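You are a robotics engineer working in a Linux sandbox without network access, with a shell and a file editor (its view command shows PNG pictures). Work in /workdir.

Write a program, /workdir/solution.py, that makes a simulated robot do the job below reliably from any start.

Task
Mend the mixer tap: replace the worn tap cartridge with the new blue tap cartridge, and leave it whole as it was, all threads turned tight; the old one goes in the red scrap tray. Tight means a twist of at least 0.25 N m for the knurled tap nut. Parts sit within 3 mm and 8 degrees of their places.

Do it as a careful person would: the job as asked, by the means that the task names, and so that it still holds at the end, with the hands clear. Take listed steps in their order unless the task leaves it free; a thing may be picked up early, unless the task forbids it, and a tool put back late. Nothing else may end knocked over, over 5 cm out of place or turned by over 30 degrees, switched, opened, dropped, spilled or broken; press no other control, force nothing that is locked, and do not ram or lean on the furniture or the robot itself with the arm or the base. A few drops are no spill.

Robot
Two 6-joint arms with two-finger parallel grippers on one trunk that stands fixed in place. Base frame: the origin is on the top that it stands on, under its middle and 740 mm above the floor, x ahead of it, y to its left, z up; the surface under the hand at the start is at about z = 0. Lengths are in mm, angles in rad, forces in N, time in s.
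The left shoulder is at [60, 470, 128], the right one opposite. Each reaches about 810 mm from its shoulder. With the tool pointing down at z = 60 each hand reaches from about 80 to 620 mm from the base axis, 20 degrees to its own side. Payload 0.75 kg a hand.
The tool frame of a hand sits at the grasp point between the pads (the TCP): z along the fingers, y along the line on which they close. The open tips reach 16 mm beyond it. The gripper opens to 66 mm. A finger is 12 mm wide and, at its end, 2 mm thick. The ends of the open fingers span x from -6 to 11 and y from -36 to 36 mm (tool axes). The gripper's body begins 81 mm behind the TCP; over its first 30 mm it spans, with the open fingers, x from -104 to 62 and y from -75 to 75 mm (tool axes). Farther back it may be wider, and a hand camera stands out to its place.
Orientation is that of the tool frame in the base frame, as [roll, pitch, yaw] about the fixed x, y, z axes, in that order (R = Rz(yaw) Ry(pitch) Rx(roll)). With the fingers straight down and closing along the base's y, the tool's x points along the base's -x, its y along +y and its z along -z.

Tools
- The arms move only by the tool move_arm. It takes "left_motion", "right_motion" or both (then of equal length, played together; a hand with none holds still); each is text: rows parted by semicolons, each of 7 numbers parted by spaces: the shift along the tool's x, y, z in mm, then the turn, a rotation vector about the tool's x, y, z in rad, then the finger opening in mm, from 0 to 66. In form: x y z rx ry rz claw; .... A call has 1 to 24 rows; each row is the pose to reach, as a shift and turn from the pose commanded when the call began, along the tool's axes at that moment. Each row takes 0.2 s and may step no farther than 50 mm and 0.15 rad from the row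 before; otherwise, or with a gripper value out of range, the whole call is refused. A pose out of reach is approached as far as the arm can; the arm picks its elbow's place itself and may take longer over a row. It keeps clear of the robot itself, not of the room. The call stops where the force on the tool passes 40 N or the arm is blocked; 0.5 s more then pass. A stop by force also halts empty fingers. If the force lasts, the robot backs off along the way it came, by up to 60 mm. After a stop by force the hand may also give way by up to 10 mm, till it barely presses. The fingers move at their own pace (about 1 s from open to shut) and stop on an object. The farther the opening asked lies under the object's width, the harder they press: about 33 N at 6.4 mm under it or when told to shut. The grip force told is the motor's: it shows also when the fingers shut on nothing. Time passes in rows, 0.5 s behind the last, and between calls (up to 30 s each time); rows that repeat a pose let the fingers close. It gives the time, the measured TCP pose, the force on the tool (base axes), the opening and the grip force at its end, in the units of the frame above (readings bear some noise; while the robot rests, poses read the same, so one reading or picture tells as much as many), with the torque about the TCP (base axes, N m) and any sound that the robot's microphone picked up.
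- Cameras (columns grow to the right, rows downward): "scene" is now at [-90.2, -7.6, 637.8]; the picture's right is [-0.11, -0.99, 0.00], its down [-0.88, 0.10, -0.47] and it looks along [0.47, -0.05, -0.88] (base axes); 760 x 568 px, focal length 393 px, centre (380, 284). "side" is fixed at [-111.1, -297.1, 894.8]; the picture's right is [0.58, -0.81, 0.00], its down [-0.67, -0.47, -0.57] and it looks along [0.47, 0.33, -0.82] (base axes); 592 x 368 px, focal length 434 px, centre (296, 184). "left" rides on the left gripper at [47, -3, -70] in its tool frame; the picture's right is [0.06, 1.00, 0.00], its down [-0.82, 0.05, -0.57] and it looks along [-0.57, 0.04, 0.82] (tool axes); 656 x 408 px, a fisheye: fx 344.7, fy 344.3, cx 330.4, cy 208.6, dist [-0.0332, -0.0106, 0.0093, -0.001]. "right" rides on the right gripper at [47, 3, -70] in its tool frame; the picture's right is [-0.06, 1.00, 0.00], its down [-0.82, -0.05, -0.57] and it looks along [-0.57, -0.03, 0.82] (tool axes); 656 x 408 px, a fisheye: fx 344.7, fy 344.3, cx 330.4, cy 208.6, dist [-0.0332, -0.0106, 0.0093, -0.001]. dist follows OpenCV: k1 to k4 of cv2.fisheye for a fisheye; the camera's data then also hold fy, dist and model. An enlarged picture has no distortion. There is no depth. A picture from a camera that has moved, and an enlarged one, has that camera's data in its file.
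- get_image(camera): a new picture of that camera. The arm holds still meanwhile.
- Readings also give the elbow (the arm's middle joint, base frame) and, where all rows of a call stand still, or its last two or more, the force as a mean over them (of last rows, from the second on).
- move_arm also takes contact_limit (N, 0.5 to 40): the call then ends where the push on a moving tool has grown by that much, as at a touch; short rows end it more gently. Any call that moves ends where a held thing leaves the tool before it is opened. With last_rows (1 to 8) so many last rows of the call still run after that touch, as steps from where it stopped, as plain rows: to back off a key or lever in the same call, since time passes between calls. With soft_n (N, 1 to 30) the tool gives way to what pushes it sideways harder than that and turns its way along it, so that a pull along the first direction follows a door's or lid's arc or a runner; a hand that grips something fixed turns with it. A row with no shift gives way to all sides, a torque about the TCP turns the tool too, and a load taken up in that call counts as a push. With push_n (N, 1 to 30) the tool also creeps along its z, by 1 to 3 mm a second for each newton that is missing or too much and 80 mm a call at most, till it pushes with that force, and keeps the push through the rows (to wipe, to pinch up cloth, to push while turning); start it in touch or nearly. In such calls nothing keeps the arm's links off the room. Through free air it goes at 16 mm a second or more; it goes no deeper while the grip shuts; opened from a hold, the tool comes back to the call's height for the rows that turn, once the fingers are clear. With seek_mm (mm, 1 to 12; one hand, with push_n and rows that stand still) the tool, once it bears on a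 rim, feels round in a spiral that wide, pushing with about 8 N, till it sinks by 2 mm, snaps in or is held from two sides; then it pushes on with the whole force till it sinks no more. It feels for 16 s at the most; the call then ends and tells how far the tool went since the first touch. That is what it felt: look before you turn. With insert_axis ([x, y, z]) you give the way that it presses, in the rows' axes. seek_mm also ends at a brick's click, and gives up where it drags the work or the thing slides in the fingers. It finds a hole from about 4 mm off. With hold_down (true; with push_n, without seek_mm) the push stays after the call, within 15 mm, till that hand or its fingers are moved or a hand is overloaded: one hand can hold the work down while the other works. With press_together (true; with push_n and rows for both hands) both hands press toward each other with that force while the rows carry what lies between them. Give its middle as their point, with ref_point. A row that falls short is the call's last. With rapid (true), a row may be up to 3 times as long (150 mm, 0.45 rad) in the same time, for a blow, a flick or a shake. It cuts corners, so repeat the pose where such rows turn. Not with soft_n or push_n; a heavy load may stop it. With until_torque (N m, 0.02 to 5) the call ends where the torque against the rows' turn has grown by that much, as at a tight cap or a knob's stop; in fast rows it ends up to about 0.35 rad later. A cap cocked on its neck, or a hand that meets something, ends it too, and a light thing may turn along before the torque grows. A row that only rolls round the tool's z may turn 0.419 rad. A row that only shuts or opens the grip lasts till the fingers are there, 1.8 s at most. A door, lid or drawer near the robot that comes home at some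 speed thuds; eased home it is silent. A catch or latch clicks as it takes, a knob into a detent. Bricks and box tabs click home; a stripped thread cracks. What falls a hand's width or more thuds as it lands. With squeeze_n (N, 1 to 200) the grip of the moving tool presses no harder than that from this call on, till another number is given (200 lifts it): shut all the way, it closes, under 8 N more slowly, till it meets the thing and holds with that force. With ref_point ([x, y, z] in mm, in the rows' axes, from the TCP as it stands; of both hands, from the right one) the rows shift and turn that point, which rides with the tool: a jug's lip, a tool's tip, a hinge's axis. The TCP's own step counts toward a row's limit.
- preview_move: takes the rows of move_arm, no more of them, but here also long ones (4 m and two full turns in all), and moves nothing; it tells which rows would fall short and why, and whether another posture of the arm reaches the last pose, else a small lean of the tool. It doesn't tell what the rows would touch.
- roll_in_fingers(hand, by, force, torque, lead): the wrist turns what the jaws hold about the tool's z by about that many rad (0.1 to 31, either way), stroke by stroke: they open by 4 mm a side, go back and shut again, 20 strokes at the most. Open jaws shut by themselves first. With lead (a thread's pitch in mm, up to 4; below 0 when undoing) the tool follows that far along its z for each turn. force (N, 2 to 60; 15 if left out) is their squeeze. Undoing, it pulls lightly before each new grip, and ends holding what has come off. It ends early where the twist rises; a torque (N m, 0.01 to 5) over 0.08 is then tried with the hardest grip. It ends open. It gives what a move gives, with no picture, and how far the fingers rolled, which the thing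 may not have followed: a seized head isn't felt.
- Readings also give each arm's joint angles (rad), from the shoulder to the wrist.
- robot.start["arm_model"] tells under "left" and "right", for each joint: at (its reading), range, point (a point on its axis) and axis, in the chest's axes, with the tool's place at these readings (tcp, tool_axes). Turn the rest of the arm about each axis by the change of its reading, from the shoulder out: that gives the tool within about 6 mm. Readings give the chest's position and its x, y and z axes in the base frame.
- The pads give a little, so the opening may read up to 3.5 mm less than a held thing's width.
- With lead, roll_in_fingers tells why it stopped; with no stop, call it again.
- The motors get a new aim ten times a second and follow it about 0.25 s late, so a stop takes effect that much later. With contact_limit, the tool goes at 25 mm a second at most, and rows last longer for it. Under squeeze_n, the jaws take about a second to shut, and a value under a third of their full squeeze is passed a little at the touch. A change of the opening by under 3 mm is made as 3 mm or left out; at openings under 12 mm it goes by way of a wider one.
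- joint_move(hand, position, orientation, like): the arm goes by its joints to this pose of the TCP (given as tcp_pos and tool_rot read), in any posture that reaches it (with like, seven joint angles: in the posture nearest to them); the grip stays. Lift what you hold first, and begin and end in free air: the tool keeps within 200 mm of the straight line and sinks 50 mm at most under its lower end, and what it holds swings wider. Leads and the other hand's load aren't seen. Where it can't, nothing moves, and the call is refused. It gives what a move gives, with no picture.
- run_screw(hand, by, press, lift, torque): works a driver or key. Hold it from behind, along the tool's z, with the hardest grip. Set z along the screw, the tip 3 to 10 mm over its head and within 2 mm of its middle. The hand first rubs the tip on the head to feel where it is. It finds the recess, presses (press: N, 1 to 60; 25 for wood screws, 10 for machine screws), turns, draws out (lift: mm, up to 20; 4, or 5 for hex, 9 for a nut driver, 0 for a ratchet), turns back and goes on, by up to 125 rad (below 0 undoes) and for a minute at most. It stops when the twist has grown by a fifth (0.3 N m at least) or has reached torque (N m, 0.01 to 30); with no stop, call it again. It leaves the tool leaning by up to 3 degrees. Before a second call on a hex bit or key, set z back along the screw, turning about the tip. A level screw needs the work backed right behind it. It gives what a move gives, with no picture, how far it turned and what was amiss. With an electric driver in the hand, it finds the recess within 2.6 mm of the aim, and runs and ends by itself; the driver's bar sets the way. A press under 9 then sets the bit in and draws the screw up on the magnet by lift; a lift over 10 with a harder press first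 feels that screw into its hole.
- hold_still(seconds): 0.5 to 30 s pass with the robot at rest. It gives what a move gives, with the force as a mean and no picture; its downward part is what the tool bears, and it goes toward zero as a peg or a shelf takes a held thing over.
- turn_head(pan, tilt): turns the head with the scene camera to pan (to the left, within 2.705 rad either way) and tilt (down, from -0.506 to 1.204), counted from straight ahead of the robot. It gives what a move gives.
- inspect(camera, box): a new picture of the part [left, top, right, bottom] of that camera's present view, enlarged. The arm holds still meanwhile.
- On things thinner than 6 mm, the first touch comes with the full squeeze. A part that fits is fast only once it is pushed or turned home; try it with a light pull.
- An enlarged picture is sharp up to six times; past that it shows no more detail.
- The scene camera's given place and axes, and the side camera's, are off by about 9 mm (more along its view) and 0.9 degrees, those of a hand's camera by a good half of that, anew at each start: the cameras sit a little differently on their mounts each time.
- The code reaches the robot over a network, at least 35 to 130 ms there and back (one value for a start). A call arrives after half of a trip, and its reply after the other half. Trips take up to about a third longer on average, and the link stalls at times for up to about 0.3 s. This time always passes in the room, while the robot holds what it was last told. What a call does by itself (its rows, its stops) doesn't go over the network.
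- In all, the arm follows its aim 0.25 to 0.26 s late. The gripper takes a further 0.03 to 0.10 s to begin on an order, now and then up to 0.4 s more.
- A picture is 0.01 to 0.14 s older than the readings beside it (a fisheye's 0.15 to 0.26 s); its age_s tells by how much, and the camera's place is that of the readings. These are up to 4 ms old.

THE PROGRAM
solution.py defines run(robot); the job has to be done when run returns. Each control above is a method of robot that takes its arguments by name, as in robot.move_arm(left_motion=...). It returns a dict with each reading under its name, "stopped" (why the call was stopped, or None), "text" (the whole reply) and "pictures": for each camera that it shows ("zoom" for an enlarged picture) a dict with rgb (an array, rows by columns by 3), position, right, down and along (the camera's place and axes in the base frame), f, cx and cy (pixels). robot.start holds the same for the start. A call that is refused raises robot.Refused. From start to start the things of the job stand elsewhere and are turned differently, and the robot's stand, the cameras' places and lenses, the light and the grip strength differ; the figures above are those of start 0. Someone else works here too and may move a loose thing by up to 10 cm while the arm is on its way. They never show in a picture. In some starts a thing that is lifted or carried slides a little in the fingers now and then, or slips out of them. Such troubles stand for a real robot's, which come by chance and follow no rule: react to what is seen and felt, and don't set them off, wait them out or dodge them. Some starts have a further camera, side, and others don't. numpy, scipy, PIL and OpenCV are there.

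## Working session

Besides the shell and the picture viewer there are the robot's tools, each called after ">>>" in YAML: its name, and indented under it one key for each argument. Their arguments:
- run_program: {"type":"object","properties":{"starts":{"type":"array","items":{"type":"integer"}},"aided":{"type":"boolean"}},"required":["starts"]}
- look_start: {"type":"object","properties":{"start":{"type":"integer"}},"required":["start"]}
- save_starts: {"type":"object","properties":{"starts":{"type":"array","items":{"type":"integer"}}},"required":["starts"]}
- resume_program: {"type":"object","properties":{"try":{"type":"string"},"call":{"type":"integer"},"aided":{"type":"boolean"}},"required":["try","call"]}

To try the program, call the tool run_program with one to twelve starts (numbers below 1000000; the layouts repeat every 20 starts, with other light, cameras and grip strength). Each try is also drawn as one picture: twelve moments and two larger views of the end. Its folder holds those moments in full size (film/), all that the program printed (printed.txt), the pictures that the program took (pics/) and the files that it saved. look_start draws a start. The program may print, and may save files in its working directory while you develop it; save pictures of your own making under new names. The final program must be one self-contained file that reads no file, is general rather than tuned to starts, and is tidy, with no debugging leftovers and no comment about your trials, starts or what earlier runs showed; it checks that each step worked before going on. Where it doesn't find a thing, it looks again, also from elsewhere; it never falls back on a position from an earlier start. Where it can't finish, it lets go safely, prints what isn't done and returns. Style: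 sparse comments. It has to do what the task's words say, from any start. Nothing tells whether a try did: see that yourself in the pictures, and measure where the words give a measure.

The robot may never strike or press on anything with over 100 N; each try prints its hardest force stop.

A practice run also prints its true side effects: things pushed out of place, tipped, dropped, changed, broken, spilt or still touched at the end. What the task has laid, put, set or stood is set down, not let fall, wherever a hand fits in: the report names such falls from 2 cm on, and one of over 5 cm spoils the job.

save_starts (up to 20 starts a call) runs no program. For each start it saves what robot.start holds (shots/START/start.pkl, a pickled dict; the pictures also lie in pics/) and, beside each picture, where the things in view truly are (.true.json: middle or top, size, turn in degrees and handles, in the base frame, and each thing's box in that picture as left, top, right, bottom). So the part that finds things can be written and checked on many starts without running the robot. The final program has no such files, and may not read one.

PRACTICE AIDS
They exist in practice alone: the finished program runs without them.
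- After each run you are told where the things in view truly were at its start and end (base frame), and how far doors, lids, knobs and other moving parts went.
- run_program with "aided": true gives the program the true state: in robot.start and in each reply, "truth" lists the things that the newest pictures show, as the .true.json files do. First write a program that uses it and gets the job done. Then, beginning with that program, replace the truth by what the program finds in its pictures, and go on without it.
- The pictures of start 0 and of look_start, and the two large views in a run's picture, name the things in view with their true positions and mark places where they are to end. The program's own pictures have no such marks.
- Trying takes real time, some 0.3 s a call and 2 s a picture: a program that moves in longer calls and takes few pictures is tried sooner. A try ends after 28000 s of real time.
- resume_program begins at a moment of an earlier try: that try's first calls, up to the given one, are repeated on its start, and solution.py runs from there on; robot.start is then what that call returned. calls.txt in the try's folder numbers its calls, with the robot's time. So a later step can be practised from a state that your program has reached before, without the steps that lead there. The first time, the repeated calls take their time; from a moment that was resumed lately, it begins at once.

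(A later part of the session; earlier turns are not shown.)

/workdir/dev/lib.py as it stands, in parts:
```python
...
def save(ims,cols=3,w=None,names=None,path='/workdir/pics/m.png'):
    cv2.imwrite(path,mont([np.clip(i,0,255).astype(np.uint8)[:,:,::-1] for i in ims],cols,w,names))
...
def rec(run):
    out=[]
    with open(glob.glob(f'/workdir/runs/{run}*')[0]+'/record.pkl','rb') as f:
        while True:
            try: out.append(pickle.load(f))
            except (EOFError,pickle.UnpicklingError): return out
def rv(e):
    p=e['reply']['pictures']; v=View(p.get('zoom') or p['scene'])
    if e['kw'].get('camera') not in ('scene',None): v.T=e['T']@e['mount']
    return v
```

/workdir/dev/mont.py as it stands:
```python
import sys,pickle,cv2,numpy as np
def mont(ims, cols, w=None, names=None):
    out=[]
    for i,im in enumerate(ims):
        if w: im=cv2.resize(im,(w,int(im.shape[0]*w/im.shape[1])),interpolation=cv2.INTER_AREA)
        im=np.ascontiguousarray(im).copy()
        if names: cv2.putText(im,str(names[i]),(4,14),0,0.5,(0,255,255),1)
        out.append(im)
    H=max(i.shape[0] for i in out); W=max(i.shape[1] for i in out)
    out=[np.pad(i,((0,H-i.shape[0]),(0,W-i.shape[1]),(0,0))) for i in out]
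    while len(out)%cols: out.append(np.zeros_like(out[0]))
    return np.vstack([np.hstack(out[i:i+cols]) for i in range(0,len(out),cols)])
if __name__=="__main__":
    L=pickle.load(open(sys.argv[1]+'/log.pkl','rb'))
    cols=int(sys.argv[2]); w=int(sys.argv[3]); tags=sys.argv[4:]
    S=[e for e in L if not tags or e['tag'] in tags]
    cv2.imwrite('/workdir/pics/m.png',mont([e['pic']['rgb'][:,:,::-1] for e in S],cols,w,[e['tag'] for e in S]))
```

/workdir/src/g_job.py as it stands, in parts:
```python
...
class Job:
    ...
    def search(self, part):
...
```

>>> run_program:
  starts: [3,4,8,9,10,11]
  aided: true

```text
start 3: the program ran to its end; ended at 242 s after 174 calls; force stops 0; side effects: none; picture: runs/018_start3/film.png
truly, at the start (base frame, mm): blue tap cartridge middle [104.0, -254.0, 40.0], turned -64.0 degrees; chrome dome middle [250.0, -50.0, 131.0], turned -90.0 degrees; mixer lever middle [216.0, -50.0, 178.0], turned -90.0 degrees; red scrap tray top [220.0, 280.0, 4.0], turned -90.0 degrees; mixer tap leaflet middle [471.0, -128.0, 133.0], turned -103.0 degrees; red scrap tray middle [220.0, 280.0, 13.0], turned -90.0 degrees
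truly, at the end (base frame, mm): blue tap cartridge middle [104.0, -254.0, 40.0], turned -64.0 degrees; knurled tap nut middle [250.0, -50.0, 130.0], turned -90.0 degrees; hot limit ring middle [250.0, -50.0, 148.0], turned -90.0 degrees; chrome dome middle [233.0, -52.0, 164.0], turned -90.0 degrees; mixer lever middle [88.0, -161.0, 7.0], turned -90.0 degrees; worn tap cartridge middle [248.0, -50.0, 140.0], turned -90.0 degrees; red scrap tray top [220.0, 280.0, 4.0], turned -90.0 degrees; red scrap tray middle [220.0, 280.0, 13.0], turned -90.0 degrees; mixer tap leaflet middle [471.0, -128.0, 133.0], turned -103.0 degrees
)
    ~~~~~~~~~~~~^^
  File "solution.py", line 1440, in mend
    self.persist(self.strip, part)
    ~~~~~~~~~~~~^^^^^^^^^^^^^^^^^^
  File "solution.py", line 1418, in persist
    raise trouble
  File "solution.py", line 1415, in persist
    return step(part)
  File "solution.py", line 1362, in strip
    self.take(self.right, part)
    ~~~~~~~~~^^^^^^^^^^^^^^^^^^
  File "solution.py", line 1359, in take
    self.fetch(arm, part)
    ~~~~~~~~~~^^^^^^^^^^^
  File "solution.py", line 1215, in fetch
    raise Trouble(f"the {part.name} is out of reach")
<run_path>.Trouble: the dome is out of reach

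start 4: the program ran to its end; ended at 313 s after 114 calls; force stops 0; side effects: none; picture: runs/018_start4/film.png
truly, at the start (base frame, mm): blue tap cartridge middle [119.0, -328.0, 40.0], turned -171.0 degrees; chrome dome middle [250.0, -50.0, 131.0], turned -90.0 degrees; mixer lever middle [215.0, -50.0, 178.0], turned -90.0 degrees; red scrap tray top [220.0, 280.0, 4.0], turned -90.0 degrees; mixer tap leaflet middle [470.0, 3.0, 133.0], turned -88.0 degrees; red scrap tray middle [220.0, 280.0, 13.0], turned -90.0 degrees
truly, at the end (base frame, mm): blue tap cartridge middle [119.0, -328.0, 40.0], turned -171.0 degrees; chrome dome middle [251.0, -50.0, 131.0], turned -90.0 degrees; mixer lever middle [-4.0, -73.0, 15.0], turned 166.0 degrees; worn tap cartridge middle [248.0, -50.0, 140.0], turned -90.0 degrees; red scrap tray top [220.0, 280.0, 4.0], turned -90.0 degrees; red scrap tray middle [220.0, 280.0, 13.0], turned -90.0 degrees

    ~~~~~~~~~~~~^^
  File "solution.py", line 1440, in mend
    self.persist(self.strip, part)
    ~~~~~~~~~~~~^^^^^^^^^^^^^^^^^^
  File "solution.py", line 1418, in persist
    raise trouble
  File "solution.py", line 1415, in persist
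    return step(part)
  File "solution.py", line 1362, in strip
    self.take(self.right, part)
    ~~~~~~~~~^^^^^^^^^^^^^^^^^^
  File "solution.py", line 1359, in take
    self.fetch(arm, part)
    ~~~~~~~~~~^^^^^^^^^^^
  File "solution.py", line 1215, in fetch
    raise Trouble(f"the {part.name} is out of reach")
<run_path>.Trouble: the lever is out of reach

start 8: the program ran to its end; ended at 775 s after 622 calls; force stops 0; side effects: none; picture: runs/018_start8/film.png
truly, at the start (base frame, mm): blue tap cartridge middle [232.0, -306.0, 40.0], turned -105.0 degrees; chrome dome middle [250.0, -50.0, 131.0], turned -90.0 degrees; mixer lever middle [216.0, -50.0, 178.0], turned -90.0 degrees; red scrap tray top [220.0, 280.0, 4.0], turned -90.0 degrees; mixer tap leaflet middle [511.0, -173.0, 133.0], turned -95.0 degrees; red scrap tray middle [220.0, 280.0, 13.0], turned -90.0 degrees
truly, at the end (base frame, mm): blue tap cartridge middle [248.0, -50.0, 140.0], turned -90.0 degrees; chrome dome middle [250.0, -51.0, 131.0], turned -91.0 degrees; mixer lever middle [216.0, -50.0, 178.0], turned -90.0 degrees; worn tap cartridge middle [205.0, 308.0, 44.0], turned -91.0 degrees; red scrap tray top [220.0, 280.0, 4.0], turned -90.0 degrees; red scrap tray middle [220.0, 280.0, 13.0], turned -90.0 degrees; mixer tap leaflet middle [511.0, -173.0, 133.0], turned -95.0 degrees
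DONE 622

start 9: the program ran to its end; ended at 430 s after 320 calls; force stops 0; side effects: none; picture: runs/018_start9/film.png
truly, at the start (base frame, mm): blue tap cartridge middle [240.0, -188.0, 40.0], turned 80.0 degrees; chrome dome middle [250.0, -50.0, 131.0], turned -90.0 degrees; mixer lever middle [216.0, -50.0, 178.0], turned -90.0 degrees; red scrap tray top [220.0, 280.0, 4.0], turned -90.0 degrees; mixer tap leaflet middle [496.0, 47.0, 133.0], turned -109.0 degrees; red scrap tray middle [220.0, 280.0, 13.0], turned -90.0 degrees
truly, at the end (base frame, mm): blue tap cartridge middle [150.0, -140.0, 17.0], turned 55.0 degrees; knurled tap nut middle [268.0, -278.0, 14.0], turned -167.0 degrees; hot limit ring middle [340.0, -258.0, 5.0], turned -89.0 degrees; chrome dome middle [185.0, -252.0, 31.0], turned -89.0 degrees; mixer lever middle [101.0, -175.0, 7.0], turned -90.0 degrees; worn tap cartridge middle [214.0, 288.0, 44.0], turned -89.0 degrees; red scrap tray top [220.0, 280.0, 4.0], turned -90.0 degrees; red scrap tray middle [220.0, 280.0, 13.0], turned -90.0 degrees
~~~~~~~~^^
  File "solution.py", line 1443, in mend
    self.persist(self.mount, part)
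    ~~~~~~~~~~~~^^^^^^^^^^^^^^^^^^
  File "solution.py", line 1418, in persist
    raise trouble
  File "solution.py", line 1415, in persist
    return step(part)
  File "solution.py", line 1387, in mount
    self.take(self.right, part)
    ~~~~~~~~~^^^^^^^^^^^^^^^^^^
  File "solution.py", line 1359, in take
    self.fetch(arm, part)
    ~~~~~~~~~~^^^^^^^^^^^
  File "solution.py", line 1215, in fetch
    raise Trouble(f"the {part.name} is out of reach")
<run_path>.Trouble: the blue cartridge is out of reach

start 10: the program ran to its end; ended at 907 s after 534 calls; force stops 0; side effects: none; picture: runs/018_start10/film.png
truly, at the start (base frame, mm): blue tap cartridge middle [117.0, -248.0, 40.0], turned 154.0 degrees; chrome dome middle [200.0, -100.0, 131.0], turned -90.0 degrees; mixer lever middle [165.0, -100.0, 178.0], turned -90.0 degrees; red scrap tray top [170.0, 230.0, 4.0], turned -90.0 degrees; mixer tap leaflet middle [422.0, -60.0, 133.0], turned -100.0 degrees; red scrap tray middle [170.0, 230.0, 13.0], turned -90.0 degrees
truly, at the end (base frame, mm): blue tap cartridge middle [198.0, -100.0, 140.0], turned -90.0 degrees; hot limit ring middle [200.0, -100.0, 148.0], turned -90.0 degrees; chrome dome middle [199.0, -100.0, 131.0], turned -90.0 degrees; mixer lever middle [110.0, -132.0, 51.0], turned 3.0 degrees; worn tap cartridge middle [158.0, 234.0, 44.0], turned -89.0 degrees; red scrap tray top [170.0, 230.0, 4.0], turned -90.0 degrees; red scrap tray middle [170.0, 230.0, 13.0], turned -90.0 degrees; mixer tap leaflet middle [422.0, -60.0, 133.0], turned -100.0 degrees

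    ~~~~~~~~~~~~^^
  File "solution.py", line 1443, in mend
    self.persist(self.mount, part)
    ~~~~~~~~~~~~^^^^^^^^^^^^^^^^^^
  File "solution.py", line 1418, in persist
    raise trouble
  File "solution.py", line 1415, in persist
    return step(part)
  File "solution.py", line 1387, in mount
    self.take(self.right, part)
    ~~~~~~~~~^^^^^^^^^^^^^^^^^^
  File "solution.py", line 1359, in take
    self.fetch(arm, part)
    ~~~~~~~~~~^^^^^^^^^^^
  File "solution.py", line 1215, in fetch
    raise Trouble(f"the {part.name} is out of reach")
<run_path>.Trouble: the lever is out of reach

start 11: the program ran to its end; ended at 1017 s after 814 calls; force stops 0; side effects: none; picture: runs/018_start11/film.png
truly, at the start (base frame, mm): blue tap cartridge middle [324.0, -282.0, 40.0], turned 14.0 degrees; chrome dome middle [250.0, -50.0, 131.0], turned -90.0 degrees; mixer lever middle [216.0, -50.0, 178.0], turned -90.0 degrees; red scrap tray top [220.0, 280.0, 4.0], turned -90.0 degrees; mixer tap leaflet middle [529.0, 25.0, 133.0], turned -83.0 degrees; red scrap tray middle [220.0, 280.0, 13.0], turned -90.0 degrees
truly, at the end (base frame, mm): blue tap cartridge middle [248.0, -50.0, 140.0], turned -90.0 degrees; chrome dome middle [250.0, -50.0, 131.0], turned -67.0 degrees; mixer lever middle [216.0, -50.0, 178.0], turned -90.0 degrees; worn tap cartridge middle [209.0, 298.0, 44.0], turned -90.0 degrees; red scrap tray top [220.0, 280.0, 4.0], turned -90.0 degrees; red scrap tray middle [220.0, 280.0, 13.0], turned -90.0 degrees
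DONE 814
```

```bash
cd /workdir; for s in 3 4 8 9 10 11; do echo "== $s"; W=170 dev/odd.sh 018_start$s | awk '!s[substr($0,1,45)]++' | grep -v "^ #.*held thing" | head -32; done
```

```text
== 3
  > TAK lever  > TAK dome
 ! DROP dome [4.6 2.7 242.3 | -0.0 0.0 179.7] 0.26
 ! RECOVER dome the dome slipped out of the fingers [-0.1 -1.9 255.2 | -14.0 1.4 -178.8]
 SEATED dome [-0.5 6.7 4.5 | -0.3 -0.1 -0.0] 0.22 TRUE c=-17 -2 164 foot=122 yaw=0 tilt=29
 search dome [338.81 -118.71 20. ] 0:0.00 0:0.00 1:-0.20 1:0.00 1:0.00 2:-0.20 2:0.00 [317.2 -133.4 0.0 | 0.0 0.0 -0.8] TRUE c=240 -59 164 foot=122 yaw=0 tilt=29
 search dome [100.46 -142.03 20. ] 0:0.07 1:0.12 1:0.00 1:0.00 2:0.07 [110.3 -113.5 0.0 | 0.0 0.0 -91.0] TRUE c=240 -59 164 foot=122 yaw=0 tilt=29
 search dome [108.56 -194.23 20. ] 0:0.00 1:0.13 1:0.16 1:0.00 2:0.07 [108.2 -204.2 0.0 | 0.0 0.0 89.5] TRUE c=240 -59 164 foot=122 yaw=0 tilt=29
 search dome [219.51 192.96 20. ] 0:0.00 0:0.00 1:0.00 1:0.00 1:0.00 2:0.00 2:0.00 [236.0 206.7 4.0 | 0.0 0.0 -0.8] TRUE c=240 -59 164 foot=122 yaw=0 tilt=29
 search dome [159.06 216.12 20. ] 0:0.00 0:0.00 1:0.00 1:0.00 1:0.00 2:0.00 2:0.00 [172.1 207.8 4.0 | 0.0 0.0 -0.8] TRUE c=240 -59 164 foot=122 yaw=0 tilt=29
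 search dome [249.97 21.21 20. ] 0:-0.20 0:0.00 1:0.00 1:0.00 1:-0.20 2:0.00 2:-0.20 [225.7 -5.0 18.0 | 0.0 0.0 -0.8] TRUE c=240 -59 164 foot=122 yaw=0 tilt=29
 search dome [390.49 -21.33 20. ] 0:0.10 1:0.12 1:0.25 1:0.00 2:0.08 [365.6 8.6 0.0 | 0.0 0.0 -103.0] TRUE c=240 -59 164 foot=122 yaw=0 tilt=29
 search dome [340.42 -189.59 20. ] 0:0.09 1:0.08 1:0.15 1:0.09 2:0.09 [333.7 -236.5 0.0 | 0.0 0.0 61.4] TRUE c=240 -59 164 foot=122 yaw=0 tilt=29
 search dome [398.9 -148.13 20. ] 0:0.24 1:0.55 1:0.64 1:0.29 2:0.12 [408.1 -115.8 0.0 | 0.0 0.0 -104.8] TRUE c=240 -59 164 foot=122 yaw=0 tilt=29
 ! RECOVER dome the dome is out of reach [24.3 -356.5 299.2 | 0.0 1.9 -179.7]
 SEATED dome [-1.9 -2.1 -11.4 | -0.2 -0.1 -0.0] 0.27 TRUE c=-17 -2 164 foot=122 yaw=0 tilt=29
 search dome [338.41 -118.81 20. ] 0:0.00 0:0.00 1:-0.20 1:0.00 1:0.00 2:-0.20 2:0.00 [317.5 -134.2 0.0 | 0.0 0.0 -0.8] TRUE c=240 -59 164 foot=122 yaw=0 tilt=29
 search dome [100.14 -142.04 20. ] 0:0.09 1:0.12 1:0.00 1:0.00 2:0.06 [110.6 -114.2 0.0 | 0.0 0.0 -91.5] TRUE c=240 -59 164 foot=122 yaw=0 tilt=29
 search dome [108.57 -194.16 20. ] 0:0.00 1:0.12 1:0.17 1:0.00 2:0.08 [108.2 -204.2 0.0 | 0.0 0.0 89.5] TRUE c=240 -59 164 foot=122 yaw=0 tilt=29
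 search dome [220.16 193.05 20. ] 0:0.00 0:0.00 1:0.00 1:0.00 1:0.00 2:0.00 2:0.00 [231.3 208.3 4.0 | 0.0 0.0 -0.8] TRUE c=240 -59 164 foot=122 yaw=0 tilt=29
 search dome [299.84 273.68 20. ] 0:0.00 0:0.00 1:0.00 1:0.00 1:0.00 2:0.00 2:0.00 [294.7 273.1 4.0 | 0.0 0.0 -0.8] TRUE c=240 -59 164 foot=122 yaw=0 tilt=29
 search dome [398.98 -148.39 20. ] 0:0.25 1:0.31 1:0.64 1:0.29 2:0.12 [408.1 -115.9 0.0 | 0.0 0.0 -104.8] TRUE c=240 -59 164 foot=122 yaw=0 tilt=29
 ! RECOVER dome the dome is out of reach [27.4 -351.8 299.6 | -0.1 0.6 -179.9]
 SEATED dome [-5.9 1.8 -2.6 | -0.4 -0.2 -0.0] 0.28 TRUE c=-17 -2 164 foot=122 yaw=0 tilt=29
 search dome [338.87 -118.6 20. ] 0:0.00 0:0.00 1:-0.20 1:0.00 1:0.00 2:-0.20 2:0.00 [317.0 -133.2 0.0 | 0.0 0.0 -0.7] TRUE c=240 -59 164 foot=122 yaw=0 tilt=29
 search dome [102.03 -142.27 20. ] 0:0.09 1:0.11 1:0.00 1:0.00 2:0.06 [112.0 -115.4 0.0 | 0.0 0.0 -94.6] TRUE c=240 -59 164 foot=122 yaw=0 tilt=29
 search dome [108.87 -194.21 20. ] 0:0.00 1:0.13 1:0.15 1:0.11 2:0.07 [107.8 -204.2 0.0 | 0.0 0.0 89.0] TRUE c=240 -59 164 foot=122 yaw=0 tilt=29
 search dome [219.05 193.01 20. ] 0:0.00 0:0.00 1:0.00 1:0.00 1:0.00 2:0.00 2:0.00 [233.2 210.6 4.0 | 0.0 0.0 -0.8] TRUE c=240 -59 164 foot=122 yaw=0 tilt=29
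 search dome [299.33 235.63 20. ] 0:0.00 0:0.00 1:0.00 1:0.00 1:0.00 2:0.00 2:0.00 [281.5 226.9 4.0 | 0.0 0.0 -0.8] TRUE c=240 -59 164 foot=122 yaw=0 tilt=29
 search dome [398.96 -148.16 20. ] 0:0.24 1:0.55 1:0.64 1:0.29 2:0.12 [406.8 -117.6 0.0 | 0.0 0.0 -104.9] TRUE c=240 -59 164 foot=122 yaw=0 tilt=29
 ! RECOVER dome the dome is out of reach [26.0 -351.5 297.7 | -0.1 1.0 -179.8]
 SEATED dome [-3.4 -2.4 -9.4 | 0.4 0.1 -0.0] 0.27 TRUE c=-17 -2 164 foot=122 yaw=0 tilt=29
 search dome [337.98 -119.02 20. ] 0:-0.20 0:0.00 1:-0.20 1:0.00 1:0.00 2:0.00 2:-0.20 [304.2 -130.1 18.0 | 0.0 0.0 -0.8] TRUE c=240 -59 164 foot=122 yaw=0 tilt=29
== 4
  > TAK lever
 ! DROP lever [2.8 -1.2 211.3 | 0.0 0.3 179.9] 0.0
 ! RECOVER lever the lever slipped out of the fingers [0.3 -2.1 209.5 | -0.2 -0.1 -179.8]
 SEATED lever [0.9 -6.7 -9.3 | -0.0 -0.1 -3.5] 0.36 TRUE c=-254 -23 15 foot=-4 yaw=-104 tilt=90
 search lever [0.45 -61.97 20. ] 0:0.38 0:0.24 0:0.26 1:0.35 1:0.44 1:0.47 2:0.28 2:0.42 2:0.30 3:0.51 3:0.54 3:0.17 4:0.47 4:0.44 4:0.20 [-26.5 -25.6 0.0 | 0.0 0.0 165.4]
 search lever [239.62 206.62 20. ] 0:0.00 0:0.00 0:0.00 1:0.00 1:0.00 1:0.00 2:0.00 2:0.00 2:0.00 3:0.00 3:0.00 3:0.00 4:0.00 4:0.00 4:0.00 [187.8 228.5 4.0 | 0.0 0.0 -179
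 search lever [179.72 207.01 20. ] 0:0.00 0:0.00 0:0.00 1:0.00 1:0.00 1:0.00 2:0.00 2:0.00 2:0.00 3:0.00 3:0.00 3:0.00 4:0.00 4:0.00 4:0.00 [158.5 228.7 4.0 | 0.0 0.0 179.
 search lever [291.33 225.31 20. ] 0:0.00 0:0.00 0:0.00 1:0.00 1:0.00 1:0.00 2:0.00 2:0.00 2:0.00 3:0.00 3:0.00 3:0.00 4:0.00 4:0.00 4:0.00 [309.2 227.6 4.0 | 0.0 0.0 -1.2
 ! RECOVER lever the lever is out of reach [34.9 -369.5 298.7 | -0.3 0.5 -179.1]
 SEATED lever [3.9 -7.2 -10.2 | -0.3 0.0 -5.3] 0.34 TRUE c=-254 -23 15 foot=-4 yaw=-104 tilt=90
 search lever [0.66 -61.95 20. ] 0:0.39 0:0.27 0:0.32 1:0.35 1:0.43 1:0.47 2:0.26 2:0.43 2:0.21 3:0.53 3:0.58 3:0.04 4:0.47 4:0.40 4:0.20 [-29.4 -24.9 0.0 | 0.0 0.0 165.4]
 search lever [184.48 206.8 20. ] 0:0.00 0:0.00 0:0.00 1:0.00 1:0.00 1:0.00 2:0.00 2:0.00 2:0.00 3:0.00 3:0.00 3:0.00 4:0.00 4:0.00 4:0.00 [160.5 230.0 4.0 | 0.0 0.0 179.7
 search lever [240.91 206.57 20. ] 0:0.00 0:0.00 0:0.00 1:0.00 1:0.00 1:0.00 2:0.00 2:0.00 2:0.00 3:0.00 3:0.00 3:0.00 4:0.00 4:0.00 4:0.00 [191.2 226.6 4.0 | 0.0 0.0 -179
 SEATED lever [1.3 -3.4 -2.3 | 0.1 0.0 -1.5] 0.38 TRUE c=-254 -23 15 foot=-4 yaw=-104 tilt=90
 search lever [0.4 -62.08 20. ] 0:0.37 0:0.20 0:0.28 1:0.40 1:0.46 1:0.43 2:0.39 2:0.41 2:0.20 3:0.49 3:0.54 3:0.05 4:0.48 4:0.44 4:0.20 [-26.4 -25.6 0.0 | 0.0 0.0 165.4] 
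 search lever [151.71 293.54 20. ] 0:0.00 0:0.00 0:0.00 1:0.00 1:0.00 1:0.00 2:0.00 2:0.00 2:0.00 3:0.00 3:0.00 3:0.00 4:0.00 4:0.00 4:0.00 [165.8 305.3 4.0 | 0.0 0.0 90.9
 SEATED lever [1.9 -4.1 -3.2 | -0.1 0.1 -1.3] 0.35 TRUE c=-254 -23 15 foot=-4 yaw=-104 tilt=90
 search lever [0.71 -61.95 20. ] 0:0.39 0:0.27 0:0.30 1:0.39 1:0.45 1:0.45 2:0.27 2:0.42 2:0.25 3:0.54 3:0.57 3:-0.06 4:0.48 4:0.47 4:0.21 [-29.5 -24.8 0.0 | 0.0 0.0 165.4
 search lever [182.1 206.9 20. ] 0:0.00 0:0.00 0:0.00 1:0.00 1:0.00 1:0.00 2:0.00 2:0.00 2:0.00 3:0.00 3:0.00 3:0.00 4:0.00 4:0.00 4:0.00 [158.6 228.3 4.0 | 0.0 0.0 -179.9
 SEATED lever [3.6 -7.3 -10.3 | -0.5 -0.1 -4.9] 0.34 TRUE c=-254 -23 15 foot=-4 yaw=-104 tilt=90
 search lever [0.35 -61.84 20. ] 0:0.39 0:0.27 0:0.32 1:0.36 1:0.43 1:0.40 2:0.27 2:0.42 2:0.10 3:0.52 3:0.54 3:-0.03 4:0.47 4:0.45 4:0.20 [-26.4 -25.6 0.0 | 0.0 0.0 165.4
 search lever [157.31 333.55 20. ] 0:0.00 0:0.00 0:0.00 1:0.00 1:0.00 1:0.00 2:0.00 2:0.00 2:0.00 3:0.00 3:0.00 3:0.00 4:0.00 4:0.00 4:0.00 [176.1 347.7 4.0 | 0.0 0.0 91.1
 SEATED lever [2.0 -6.7 -3.3 | 0.1 0.1 -3.1] 0.35 TRUE c=-254 -23 15 foot=-4 yaw=-104 tilt=90
 search lever [0.41 -62.09 20. ] 0:0.36 0:0.20 0:0.29 1:0.59 1:0.45 1:0.44 2:0.40 2:0.41 2:0.11 3:0.48 3:0.54 3:-0.04 4:0.48 4:0.48 4:0.16 [-20.8 -68.5 0.0 | 0.0 0.0 77.4]
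 <run_path>.Trouble: the lever is out of reach
== 8
  > TAK lever  > TAK dome  > TAK ring  > TAK nut
 in hand nut [-0.2 -0.3 4.4 | -1.3 0.4 -0.0] 0.63 at [-1.7 0.4 196.0 | -0.7 0.7 0.4] TRUE c=-2 1 211 foot=197 yaw=-70 tilt=1
 in hand nut [-0.3 -0.3 4.6 | 0.3 0.1 -0.1] 0.79 at [-193.8 -151.3 29.4 | 0.7 -2.1 -0.3] TRUE c=-192 -156 43 foot=29 yaw=-71 tilt=2  > SCR worn cartridge
 preview 17 left hand would fall short: row 13, 14, 15, 16, 17 (row 13: the arm would meet the other arm; short by 25.0 mm and 0.0 rad; no clear posture reaches the last p
 ! DROP worn cartridge [-111.1 105.9 81.5 | 0.6 0.8 -179.3] 0.15
 in hand worn cartridge [1.1 0.5 -8.7 | -7.3 -0.2 -0.2] 0.61 at [-123.4 108.3 0.4 | 0.5 -1.0 0.7] TRUE c=-130 106 40 foot=0 yaw=0 tilt=0
 in hand worn cartridge [2.1 0.7 -8.6 | -8.6 -0.6 0.1] 0.76 at [-31.2 356.7 25.4 | -1.3 -0.4 0.5] TRUE c=-45 359 66 foot=25 yaw=0 tilt=1  > PUT blue cartridge
 ! DROP blue cartridge [-20.5 -254.8 81.2 | -0.9 -0.8 -16.0] -0.2
 ! RECOVER blue cartridge the blue cartridge slipped out of the fingers [-18.5 -252.5 82.2 | -11.4 2.2 -16.4]
 search blue cartridge [220.43 -296.54 20. ] 0:0.69 0:0.70 0:0.71 1:0.20 1:0.18 1:0.13 [219.2 -294.8 0.0 | 0.0 0.0 165.5] TRUE c=216 -294 40 foot=0 yaw=-12 tilt=0
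 ! stuck [1.5 0.5 7.7 | -0.9 -1.3 -2.3]
 ! stuck [1.1 0.5 5.5 | -4.6 -0.6 -2.1]
 in hand blue cartridge [3.5 -0.3 2.2 | -3.7 0.1 -4.6] 0.61 at [1.0 0.6 107.5 | -1.3 -0.5 -1.2] TRUE c=1 0 148 foot=108 yaw=-177 tilt=1
 ! stuck [1.0 0.6 7.5 | -1.3 -0.5 -1.2]
 in hand blue cartridge [6.9 -0.4 1.5 | -6.6 0.1 -5.7] 0.54 at [0.9 0.3 105.4 | -4.1 -0.2 -1.9] TRUE c=-1 0 147 foot=105 yaw=-176 tilt=5
 ! stuck [0.9 0.3 5.4 | -4.1 -0.2 -1.9]
 in hand blue cartridge [7.4 0.3 1.7 | -7.2 -0.4 -3.8] 0.68 at [-7.9 1.3 136.3 | 0.0 0.3 1.9] TRUE c=-7 2 177 foot=137 yaw=-174 tilt=0
 in hand blue cartridge [7.8 0.3 1.6 | -7.5 -0.4 -3.3] 0.65 at [8.6 -240.6 24.2 | -0.4 -0.6 0.7] TRUE c=13 -241 64 foot=24 yaw=-176 tilt=1
 search blue cartridge [251.5 -279.61 20. ] 0:0.73 0:0.66 0:0.74 1:0.20 1:0.19 1:0.09 [257.0 -283.3 0.0 | 0.0 0.0 171.1] TRUE c=257 -283 40 foot=0 yaw=175 tilt=0  > PUT nut
 ! DROP nut [0.1 1.6 170.1 | -0.1 0.1 -179.7] -0.0
 ! RECOVER nut the nut slipped out of the fingers [-0.1 0.8 167.5 | -0.3 -0.2 -179.8]
 SEATED nut [0.0 -0.1 4.2 | 0.5 -0.1 0.0] 0.79 TRUE c=0 0 135 foot=121 yaw=-69 tilt=0
 twists [0. -0.3 -0.01 0.12 0.5 ] 0.065  > PUT ring
 ! DROP ring [-163.1 -83.1 35.3 | 0.4 -0.2 179.6] 0.0
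 ! RECOVER ring the ring slipped out of the fingers [-165.7 -84.4 27.7 | 0.2 -1.2 179.6]
 search ring [74. -127.99 20. ] 0:0.70 1:0.19 1:0.23 1:0.20 [79.3 -129.8 0.0 | 0.0 0.0 0.2] TRUE c=80 -130 5 foot=0 yaw=-1 tilt=0
 ! stuck [0.6 0.8 8.0 | -0.1 -0.3 -0.1]  > PUT dome  > PUT lever
== 9
  > TAK lever  > TAK dome  > TAK ring  > TAK nut
 in hand nut [1.6 -0.2 5.4 | -2.4 -0.3 0.1] 0.54 at [1.8 0.1 200.8 | -2.4 -0.4 -0.2] TRUE c=0 0 217 foot=203 yaw=-78 tilt=2
 in hand nut [0.7 -0.1 6.3 | -1.4 -0.7 0.0] 0.83 at [16.2 -225.5 26.3 | 0.8 -1.3 -0.2] TRUE c=18 -225 39 foot=24 yaw=-77 tilt=1  > SCR worn cartridge
 preview 17 left hand would fall short: row 13, 14, 15, 16, 17 (row 13: the arm would meet the other arm; short by 13.0 mm and 0.0 rad; no clear posture reaches the last p  > PUT blue cartridge
 preview 11 right hand would fall short: row 10, 11 (row 10: joint 6 at its end (1 is at the shoulder); short by 3.0 mm and 1.92 rad; another posture of the arm reaches th
 grasp right [0.0 0.0 0.0 | 0.0 0.0 90.0] 0 0 30
 ! DROP blue cartridge [-34.1 -122.0 143.5 | 0.1 -1.9 126.1] 0.04
 ! RECOVER blue cartridge the blue cartridge slipped out of the fingers [-40.7 -120.5 150.0 | -0.3 0.8 126.9]
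 search blue cartridge [245.53 -146.1 20. ] 0:0.00 0:0.00 0:0.00 1:0.00 1:0.00 1:0.00 [234.4 -124.7 0.0 | 0.0 0.0 -80.2] TRUE c=159 -121 17 foot=-5 yaw=145 tilt=90
 search blue cartridge [240.74 -189.2 20. ] 0:0.00 0:0.00 0:0.00 1:0.00 1:0.00 1:0.00 [223.9 -199.7 0.0 | 0.0 0.0 105.0] TRUE c=159 -121 17 foot=-5 yaw=145 tilt=90
 search blue cartridge [177.79 -134.67 20. ] 0:0.23 0:0.22 0:0.26 1:0.55 1:0.40 1:0.29 [193.6 -145.7 0.0 | 0.0 0.0 146.5] TRUE c=159 -121 17 foot=-5 yaw=145 tilt=90
 search blue cartridge [152.99 -139.08 20. ] 0:0.19 0:0.25 0:0.21 1:0.55 1:0.00 1:0.53 [193.4 -145.8 0.0 | 0.0 0.0 146.3] TRUE c=159 -121 17 foot=-5 yaw=145 tilt=90
 SEATED blue cartridge [-8.2 0.4 -3.2 | 0.5 0.4 8.7] 0.1 TRUE c=-100 -90 17 foot=-5 yaw=145 tilt=90
 search blue cartridge [177.74 -134.73 20. ] 0:0.24 0:0.24 0:0.23 1:0.51 1:0.29 1:0.29 [194.2 -144.6 0.0 | 0.0 0.0 146.8] TRUE c=159 -121 17 foot=-5 yaw=145 tilt=90
 search blue cartridge [153.27 -139.01 20. ] 0:0.23 0:0.21 0:0.22 1:0.56 1:0.00 1:0.57 [194.1 -145.1 0.0 | 0.0 0.0 146.0] TRUE c=159 -121 17 foot=-5 yaw=145 tilt=90
 search blue cartridge [245.87 -143.86 20. ] 0:0.00 0:0.00 0:0.00 1:0.00 1:0.00 1:0.00 [237.8 -124.2 0.0 | 0.0 0.0 -68.8] TRUE c=159 -121 17 foot=-5 yaw=145 tilt=90
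 SEATED blue cartridge [0.4 0.2 7.0 | -1.0 -0.7 -5.5] 0.1 TRUE c=-100 -90 17 foot=-5 yaw=145 tilt=90
 search blue cartridge [177.78 -134.67 20. ] 0:0.22 0:0.22 0:0.24 1:0.56 1:0.21 1:0.30 [193.6 -145.6 0.0 | 0.0 0.0 146.5] TRUE c=159 -121 17 foot=-5 yaw=145 tilt=90
 search blue cartridge [153.11 -139.32 20. ] 0:0.21 0:0.27 0:0.23 1:0.52 1:0.00 1:0.54 [194.1 -144.6 0.0 | 0.0 0.0 146.8] TRUE c=159 -121 17 foot=-5 yaw=145 tilt=90
 search blue cartridge [249.19 -146.43 20. ] 0:0.00 0:0.00 0:0.00 1:0.00 1:0.00 1:0.00 [236.0 -121.9 0.0 | 0.0 0.0 -59.8] TRUE c=159 -121 17 foot=-5 yaw=145 tilt=90
 SEATED blue cartridge [0.1 0.2 -9.6 | -0.5 -0.4 27.1] 0.1 TRUE c=-100 -90 17 foot=-5 yaw=145 tilt=90
 search blue cartridge [177.79 -134.79 20. ] 0:0.21 0:0.24 0:0.24 1:0.55 1:0.21 1:0.31 [193.3 -145.7 0.0 | 0.0 0.0 146.4] TRUE c=159 -121 17 foot=-5 yaw=145 tilt=90
 search blue cartridge [153.58 -143.32 20. ] 0:0.25 0:0.22 0:0.24 1:0.57 1:0.00 1:0.14 [193.5 -145.8 0.0 | 0.0 0.0 146.4] TRUE c=159 -121 17 foot=-5 yaw=145 tilt=90
 search blue cartridge [246.49 -144.77 20. ] 0:0.00 0:0.00 0:0.00 1:0.00 1:0.00 1:0.00 [236.6 -122.0 0.0 | 0.0 0.0 -47.3] TRUE c=159 -121 17 foot=-5 yaw=145 tilt=90
 SEATED blue cartridge [0.5 0.6 -9.6 | -0.9 -0.8 22.4] 0.1 TRUE c=-100 -90 17 foot=-5 yaw=145 tilt=90
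 search blue cartridge [177.75 -134.58 20. ] 0:0.21 0:0.21 0:0.26 1:0.55 1:0.19 1:0.28 [193.6 -145.6 0.0 | 0.0 0.0 146.6] TRUE c=159 -121 17 foot=-5 yaw=145 tilt=90
 search blue cartridge [153.51 -139.27 20. ] 0:0.25 0:0.23 0:0.23 1:0.56 1:0.00 1:0.55 [193.5 -145.8 0.0 | 0.0 0.0 146.3] TRUE c=159 -121 17 foot=-5 yaw=145 tilt=90
 search blue cartridge [245.44 -143.97 20. ] 0:0.00 0:0.00 0:0.00 1:0.00 1:0.00 1:0.00 [234.6 -121.6 0.0 | 0.0 0.0 -62.5] TRUE c=159 -121 17 foot=-5 yaw=145 tilt=90
 search blue cartridge [242.79 -190.21 20. ] 0:0.00 0:0.00 0:0.00 1:0.00 1:0.00 1:0.00 [229.8 -203.6 0.0 | 0.0 0.0 104.3] TRUE c=159 -121 17 foot=-5 yaw=145 tilt=90
 SEATED blue cartridge [-0.8 0.4 -8.2 | 0.3 -0.9 -4.5] 0.1 TRUE c=-100 -90 17 foot=-5 yaw=145 tilt=90
 search blue cartridge [177.79 -134.64 20. ] 0:0.28 0:0.25 0:0.24 1:0.55 1:0.19 1:0.29 [193.4 -145.8 0.0 | 0.0 0.0 146.4] TRUE c=159 -121 17 foot=-5 yaw=145 tilt=90
 search blue cartridge [152.72 -139.1 20. ] 0:0.24 0:0.19 0:0.23 1:0.50 1:0.00 1:0.50 [194.3 -144.8 0.0 | 0.0 0.0 146.7] TRUE c=159 -121 17 foot=-5 yaw=145 tilt=90
== 10
  > TAK lever  > TAK dome  > TAK ring  > TAK nut  > SCR worn cartridge
 ! DROP worn cartridge [2.0 -0.9 201.3 | -0.0 -0.1 -179.8] 0.05
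 in hand worn cartridge [4.7 -0.2 -9.9 | 2.4 -0.0 4.7] 0.6 at [1.2 -0.8 124.0 | 3.2 0.9 5.1] TRUE c=1 0 163 foot=121 yaw=6 tilt=5
 in hand worn cartridge [4.8 -0.9 -11.6 | 3.2 0.6 6.1] 0.61 at [-62.2 163.0 35.6 | 0.1 -0.8 1.2] TRUE c=-65 162 74 foot=34 yaw=1 tilt=1
 preview 17 left hand would fall short: row 12, 13, 14, 15, 16, 17 (row 12: the arm would meet the other arm; short by 6.0 mm and 0.0 rad; no clear posture reaches the las  > PUT blue cartridge
 preview 12 right hand would fall short: row 9, 10, 11, 12 (row 9: joint 6 at its end (1 is at the shoulder); short by 5.0 mm and 0.855 rad; another posture of the arm rea  > PUT nut
 twists [0. -0.05 0.13 0.28 0.44 0.46] 0.05  > PUT ring  > PUT dome  > PUT lever
 ! DROP lever [-86.7 -55.9 187.4 | 5.4 -2.8 178.3] 0.03
 #416 t=511.8 r 16 [-84.12 30.88 -135.08 0.02 0.1 0.03 0. ] p=[113.1, -157.8, 193.6] w=0.0 heard: thud
 ! RECOVER lever the lever slipped out of the fingers [-88.6 -55.1 191.6 | 3.8 -1.9 178.0]
 search lever [95.28 -156.63 20. ] 0:0.24 0:0.00 0:0.24 1:0.00 1:0.32 1:0.19 2:0.26 2:0.21 2:0.16 3:0.18 3:0.32 3:0.00 4:0.30 4:0.20 4:0.14 [103.9 -160.7 0.0 | 0.0 0.0 91.
 search lever [131.2 -152. 20. ] 0:-0.20 0:0.00 0:-0.06 1:0.31 1:0.14 1:0.00 2:0.16 2:0.29 2:0.33 3:0.20 3:0.39 3:0.00 4:0.22 4:0.36 4:0.08 [168.1 -159.1 18.0 | 0.0 0.0 -0
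 search lever [189.93 -157.94 20. ] 0:0.37 0:0.26 0:0.15 1:0.27 1:0.28 1:0.27 2:0.00 2:0.00 2:0.22 3:0.00 3:0.30 3:0.19 4:0.00 4:0.38 4:0.25 [128.2 -156.0 18.0 | 0.0 0.0 1
 search lever [114.85 -291.73 20. ] 0:0.00 0:0.00 0:0.00 1:0.00 1:0.00 1:0.00 2:0.00 2:0.00 2:0.00 3:0.00 3:0.00 3:0.00 4:0.00 4:0.00 4:0.00 [92.3 -355.5 0.0 | 0.0 0.0 -13
 search lever [190.54 138.15 20. ] 0:0.00 0:0.00 0:0.00 1:0.00 1:0.00 1:0.00 2:0.00 2:0.00 2:0.00 3:0.00 3:0.00 3:0.00 4:0.00 4:0.00 4:0.00 [144.5 157.8 4.0 | 0.0 0.0 180.
 search lever [133.87 -162.05 20. ] 0:0.11 0:0.00 0:-0.20 1:0.17 1:-0.04 1:-0.07 2:0.08 2:0.10 2:0.29 3:0.33 3:0.12 3:-0.20 4:0.26 4:0.16 4:-0.20 [172.9 -158.0 18.0 | 0.0 
 search lever [126.34 -68.6 20. ] 0:0.28 0:-0.20 0:0.00 1:0.00 1:-0.20 1:0.00 2:0.28 2:0.06 2:0.19 3:0.07 3:0.28 3:0.00 4:0.05 4:0.00 4:-0.20 [142.9 -123.5 18.0 | 0.0 0.0 
 search lever [114.78 -289.93 20. ] 0:0.00 0:0.00 0:0.00 1:0.00 1:0.00 1:0.00 2:0.00 2:0.00 2:0.00 3:0.00 3:0.00 3:0.00 4:0.00 4:0.00 4:0.00 [130.5 -283.9 0.0 | 0.0 0.0 59
 search lever [6.86 -30.62 20. ] 0:0.36 0:0.30 0:0.17 1:0.30 1:0.33 1:0.37 2:0.45 2:0.44 2:0.25 3:0.46 3:0.18 3:0.37 4:0.46 4:0.40 4:0.43 [11.2 3.5 0.0 | 0.0 0.0 21.5] TRU
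 ! RECOVER lever the lever is out of reach [87.5 -294.9 299.1 | -0.6 0.8 -179.6]
 SEATED lever [-6.1 -6.1 -3.2 | -0.5 0.1 -4.1] 0.45 TRUE c=-90 -32 51 foot=0 yaw=93 tilt=90
 search lever [105.74 -155.1 20. ] 0:0.25 0:0.00 0:0.24 1:0.11 1:0.31 1:0.34 2:0.23 2:0.22 2:0.10 3:0.16 3:0.20 3:-0.20 4:0.19 4:0.30 4:0.29 [105.3 -160.1 0.0 | 0.0 0.0 94
 search lever [127.81 -154.33 20. ] 0:0.33 0:0.17 0:0.22 1:-0.01 1:0.19 1:0.32 2:0.09 2:0.20 2:0.10 3:0.35 3:0.18 3:0.00 4:0.17 4:0.40 4:0.26 [97.9 -156.9 18.0 | 0.0 0.0 1
 search lever [97.27 203.75 20. ] 0:0.00 0:0.00 0:0.00 1:0.00 1:0.00 1:0.00 2:0.00 2:0.00 2:0.00 3:0.00 3:0.00 3:0.00 4:0.00 4:0.00 4:0.00 [119.0 154.7 4.0 | 0.0 0.0 -91.2
 search lever [151.16 196.09 20. ] 0:0.00 0:0.00 0:0.00 1:0.00 1:0.00 1:0.00 2:0.00 2:0.00 2:0.00 3:0.00 3:0.00 3:0.00 4:0.00 4:0.00 4:0.00 [156.2 219.4 4.0 | 0.0 0.0 59.5
 search lever [97.74 255.54 20. ] 0:0.00 0:0.00 0:0.00 1:0.00 1:0.00 1:0.00 2:0.00 2:0.00 2:0.00 3:0.00 3:0.00 3:0.00 4:0.00 4:0.00 4:0.00 [120.2 205.8 4.0 | 0.0 0.0 -92.3
 search lever [28.27 -21.39 20. ] 0:0.04 0:0.07 0:0.19 1:0.53 1:0.30 1:0.28 2:0.45 2:0.23 2:0.40 3:0.24 3:0.18 3:0.17 4:0.19 4:0.42 4:0.21 [8.0 -9.8 0.0 | 0.0 0.0 89.4] TR
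 SEATED lever [-3.3 -6.5 -0.2 | 0.2 0.0 -3.3] 0.43 TRUE c=-90 -32 51 foot=0 yaw=93 tilt=90
 search lever [105.3 -155.93 20. ] 0:0.24 0:0.00 0:0.27 1:0.31 1:0.31 1:0.00 2:0.33 2:0.21 2:0.00 3:0.18 3:0.23 3:-0.20 4:0.32 4:0.19 4:0.21 [110.5 -123.1 0.0 | 0.0 0.0 -9
 search lever [129.23 -154.36 20. ] 0:0.32 0:0.09 0:0.03 1:0.20 1:-0.01 1:0.29 2:-0.20 2:0.10 2:0.00 3:0.39 3:0.20 3:0.00 4:0.21 4:0.38 4:0.08 [170.9 -156.3 18.0 | 0.0 0.0
 search lever [190.31 -157.93 20. ] 0:0.36 0:0.27 0:0.17 1:0.27 1:0.24 1:0.28 2:0.35 2:0.00 2:0.00 3:0.00 3:0.17 3:0.28 4:0.00 4:0.34 4:0.24 [125.0 -152.7 18.0 | 0.0 0.0 -
 search lever [102.22 -235.72 20. ] 0:0.00 0:0.00 0:0.00 1:0.00 1:0.00 1:0.00 2:0.00 2:0.00 2:0.00 3:0.00 3:0.00 3:0.00 4:0.00 4:0.00 4:0.00 [87.0 -213.2 0.0 | 0.0 0.0 -17
== 11
  > TAK lever  > TAK dome  > TAK ring
 ! DROP ring [-148.7 -88.0 97.9 | -0.2 -0.3 179.2] -0.11
 #95 t=110.6 r 19 [150.25 -88.12 116.5 0.01 -0.11 0.01 0. ] p=[95.5, -126.7, 106.1] w=0.0 heard: thud
 ! RECOVER ring the ring slipped out of the fingers [-148.9 -77.6 106.2 | 7.4 1.4 -180.0]
 search ring [102.13 -115.18 20. ] 0:0.61 1:0.24 1:0.27 1:0.25 [107.1 -116.9 0.0 | 0.0 0.0 0.0] TRUE c=108 -117 5 foot=0 yaw=22 tilt=180
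 search ring [133.03 -158.19 20. ] 0:0.00 1:0.00 1:0.00 1:0.00 [136.8 -185.4 0.0 | 0.0 0.0 -0.0] TRUE c=108 -117 5 foot=0 yaw=22 tilt=180
 on table ring [107.1 -116.9 0.0 | 0.0 0.0 0.0] 0.0 TRUE c=127 -47 5 foot=0 yaw=21 tilt=180
 search ring [138.49 -158.14 20. ] 0:0.00 1:0.00 1:0.00 1:0.00 [164.4 -186.3 0.0 | 0.0 0.0 -0.0] TRUE c=127 -47 5 foot=0 yaw=21 tilt=180
 search ring [120.5 -47.12 20. ] 0:0.63 1:0.25 1:0.25 1:0.28 [126.2 -47.0 0.0 | 0.0 0.0 -0.0] TRUE c=127 -47 5 foot=0 yaw=21 tilt=180
 grasp right [12.1 0.0 3.2 | -39.1 0.0 0.0] 0 0 45
 on table ring [132.8 -51.1 -1.2 | 0.4 -0.2 60.0] 0.52 TRUE c=127 -47 5 foot=0 yaw=21 tilt=180
 in hand ring [-13.0 -0.1 5.7 | 37.8 0.1 -0.0] 0.46 at [-149.8 -26.6 5.2 | 1.1 1.5 56.9] TRUE c=-156 -22 11 foot=6 yaw=18 tilt=178
 in hand ring [-12.8 -0.1 5.4 | 37.9 0.3 -0.0] 0.47 at [11.6 -266.6 26.4 | -0.1 -1.8 0.1] TRUE c=5 -263 32 foot=26 yaw=-39 tilt=178  > TAK nut
 in hand nut [0.9 -0.4 4.3 | 0.1 0.0 0.0] 0.47 at [1.0 -0.3 197.8 | 0.2 0.0 -0.0] TRUE c=-1 0 213 foot=199 yaw=-80 tilt=1
 in hand nut [-0.3 -0.2 5.3 | -0.6 -0.8 0.0] 0.77 at [71.3 -125.0 33.3 | -1.6 -2.3 -0.1] TRUE c=69 -126 47 foot=32 yaw=-80 tilt=3  > SCR worn cartridge
 in hand worn cartridge [0.5 0.6 -8.1 | 2.6 -0.7 -0.4] 0.33 at [1.0 0.5 136.4 | 2.6 -0.8 -0.4] TRUE c=-2 0 165 foot=124 yaw=0 tilt=1
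 in hand worn cartridge [-0.3 0.5 -20.5 | 0.8 -0.3 -1.2] 0.59 at [0.1 0.4 124.1 | 0.8 -0.4 -1.2] TRUE c=-2 0 165 foot=124 yaw=0 tilt=1
 in hand worn cartridge [1.0 0.8 -20.8 | -0.5 -0.6 -0.7] 0.68 at [-127.2 105.6 29.3 | -2.0 -0.9 0.8] TRUE c=-131 108 72 foot=31 yaw=2 tilt=2
 preview 17 left hand would fall short: row 13, 14, 15, 16, 17 (row 13: the arm would meet the other arm; short by 25.0 mm and 0.0 rad; no clear posture reaches the last p
 ! DROP worn cartridge [-126.2 105.8 99.7 | -0.4 0.0 -179.2] -0.0
 in hand worn cartridge [0.4 1.1 -5.6 | 1.8 -1.0 -1.9] 0.37 at [-130.2 111.1 12.4 | 2.5 -2.3 -1.0] TRUE c=-134 112 41 foot=0 yaw=1 tilt=3
 in hand worn cartridge [-1.7 1.2 -12.4 | -0.4 -0.9 -2.2] 0.52 at [-132.5 111.3 5.7 | 0.3 -2.3 -1.4] TRUE c=-134 112 41 foot=0 yaw=1 tilt=3
 in hand worn cartridge [-0.2 1.9 -17.1 | -0.5 -1.3 -0.7] 0.76 at [-37.0 342.6 20.9 | 0.2 0.1 1.7] TRUE c=-41 348 62 foot=22 yaw=2 tilt=1  > PUT blue cartridge
 preview 11 right hand would fall short: row 11 (row 11: joint 6 at its end (1 is at the shoulder); short by 27.0 mm and 1.326 rad; another posture of the arm reaches the 
 preview 16 right hand would fall short: row 11, 12, 13, 14, 15, 16 (row 11: joint 6 at its end (1 is at the shoulder); short by 2.0 mm and 1.396 rad; another posture of t
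 grasp right [0.0 0.0 0.0 | 0.0 0.0 90.0] 0 0 30  > PUT nut
 ! DROP nut [20.6 -48.9 220.4 | -1.4 -0.6 -178.9] -0.24
 ! RECOVER nut the nut slipped out of the fingers [27.9 -51.2 233.0 | 14.2 -0.0 179.9]
 SEATED nut [3.0 -0.5 -0.5 | -0.1 1.0 0.0] 0.36 TRUE c=146 -50 14 foot=0 yaw=86 tilt=180
 search nut [397.87 -109.72 20. ] 0:0.55 1:0.37 1:0.38 1:0.30 2:0.70 [402.8 -93.4 0.0 | 0.0 0.0 -0.0] TRUE c=403 -93 14 foot=0 yaw=86 tilt=180
 grasp right [9.6 -0.0 26.8 | -41.1 0.0 0.0] 2 1 65
 on table nut [406.9 -94.2 -2.4 | 1.6 -0.1 -150.0] 0.54 TRUE c=403 -93 14 foot=0 yaw=86 tilt=180
```

```bash
cd /workdir && cat > dev/v1.py <<'E'
exec(open('/workdir/dev/lib.py').read())
import re
def nums(run,pat,k=0):
    L=open(glob.glob(f'/workdir/runs/{run}*')[0]+'/log.txt').read().split('\n'); out=[]; n=0
    for l in L:
        m=re.match(r'\s*#(\d+) pic',l)
        if m: n=int(m[1])
        if re.search(pat,l): out.append(n)
    return out
if __name__=='__main__':
    R=rec('018_start11'); a=nums('018_start11','on table ring'); print(a)
    R8=rec('018_start8'); b=nums('018_start8','on table ring'); print(b)
    R10=rec('018_start10'); c=nums('018_start10','search lever')
    R3=rec('018_start3'); d=nums('018_start3','SEATED dome')
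    def crop(e): return rv(e).rgb[130:430,180:480]
    save([crop(R[a[-1]]),crop(R8[b[-1]]),rv(R10[c[0]]).rgb,rv(R3[d[0]]).rgb],2,600)
E
python dev/v1.py
```

```text
[109, 122, 127, 137, 159, 164, 171, 545, 550, 555]
[458, 463, 468, 488, 493, 498]
```

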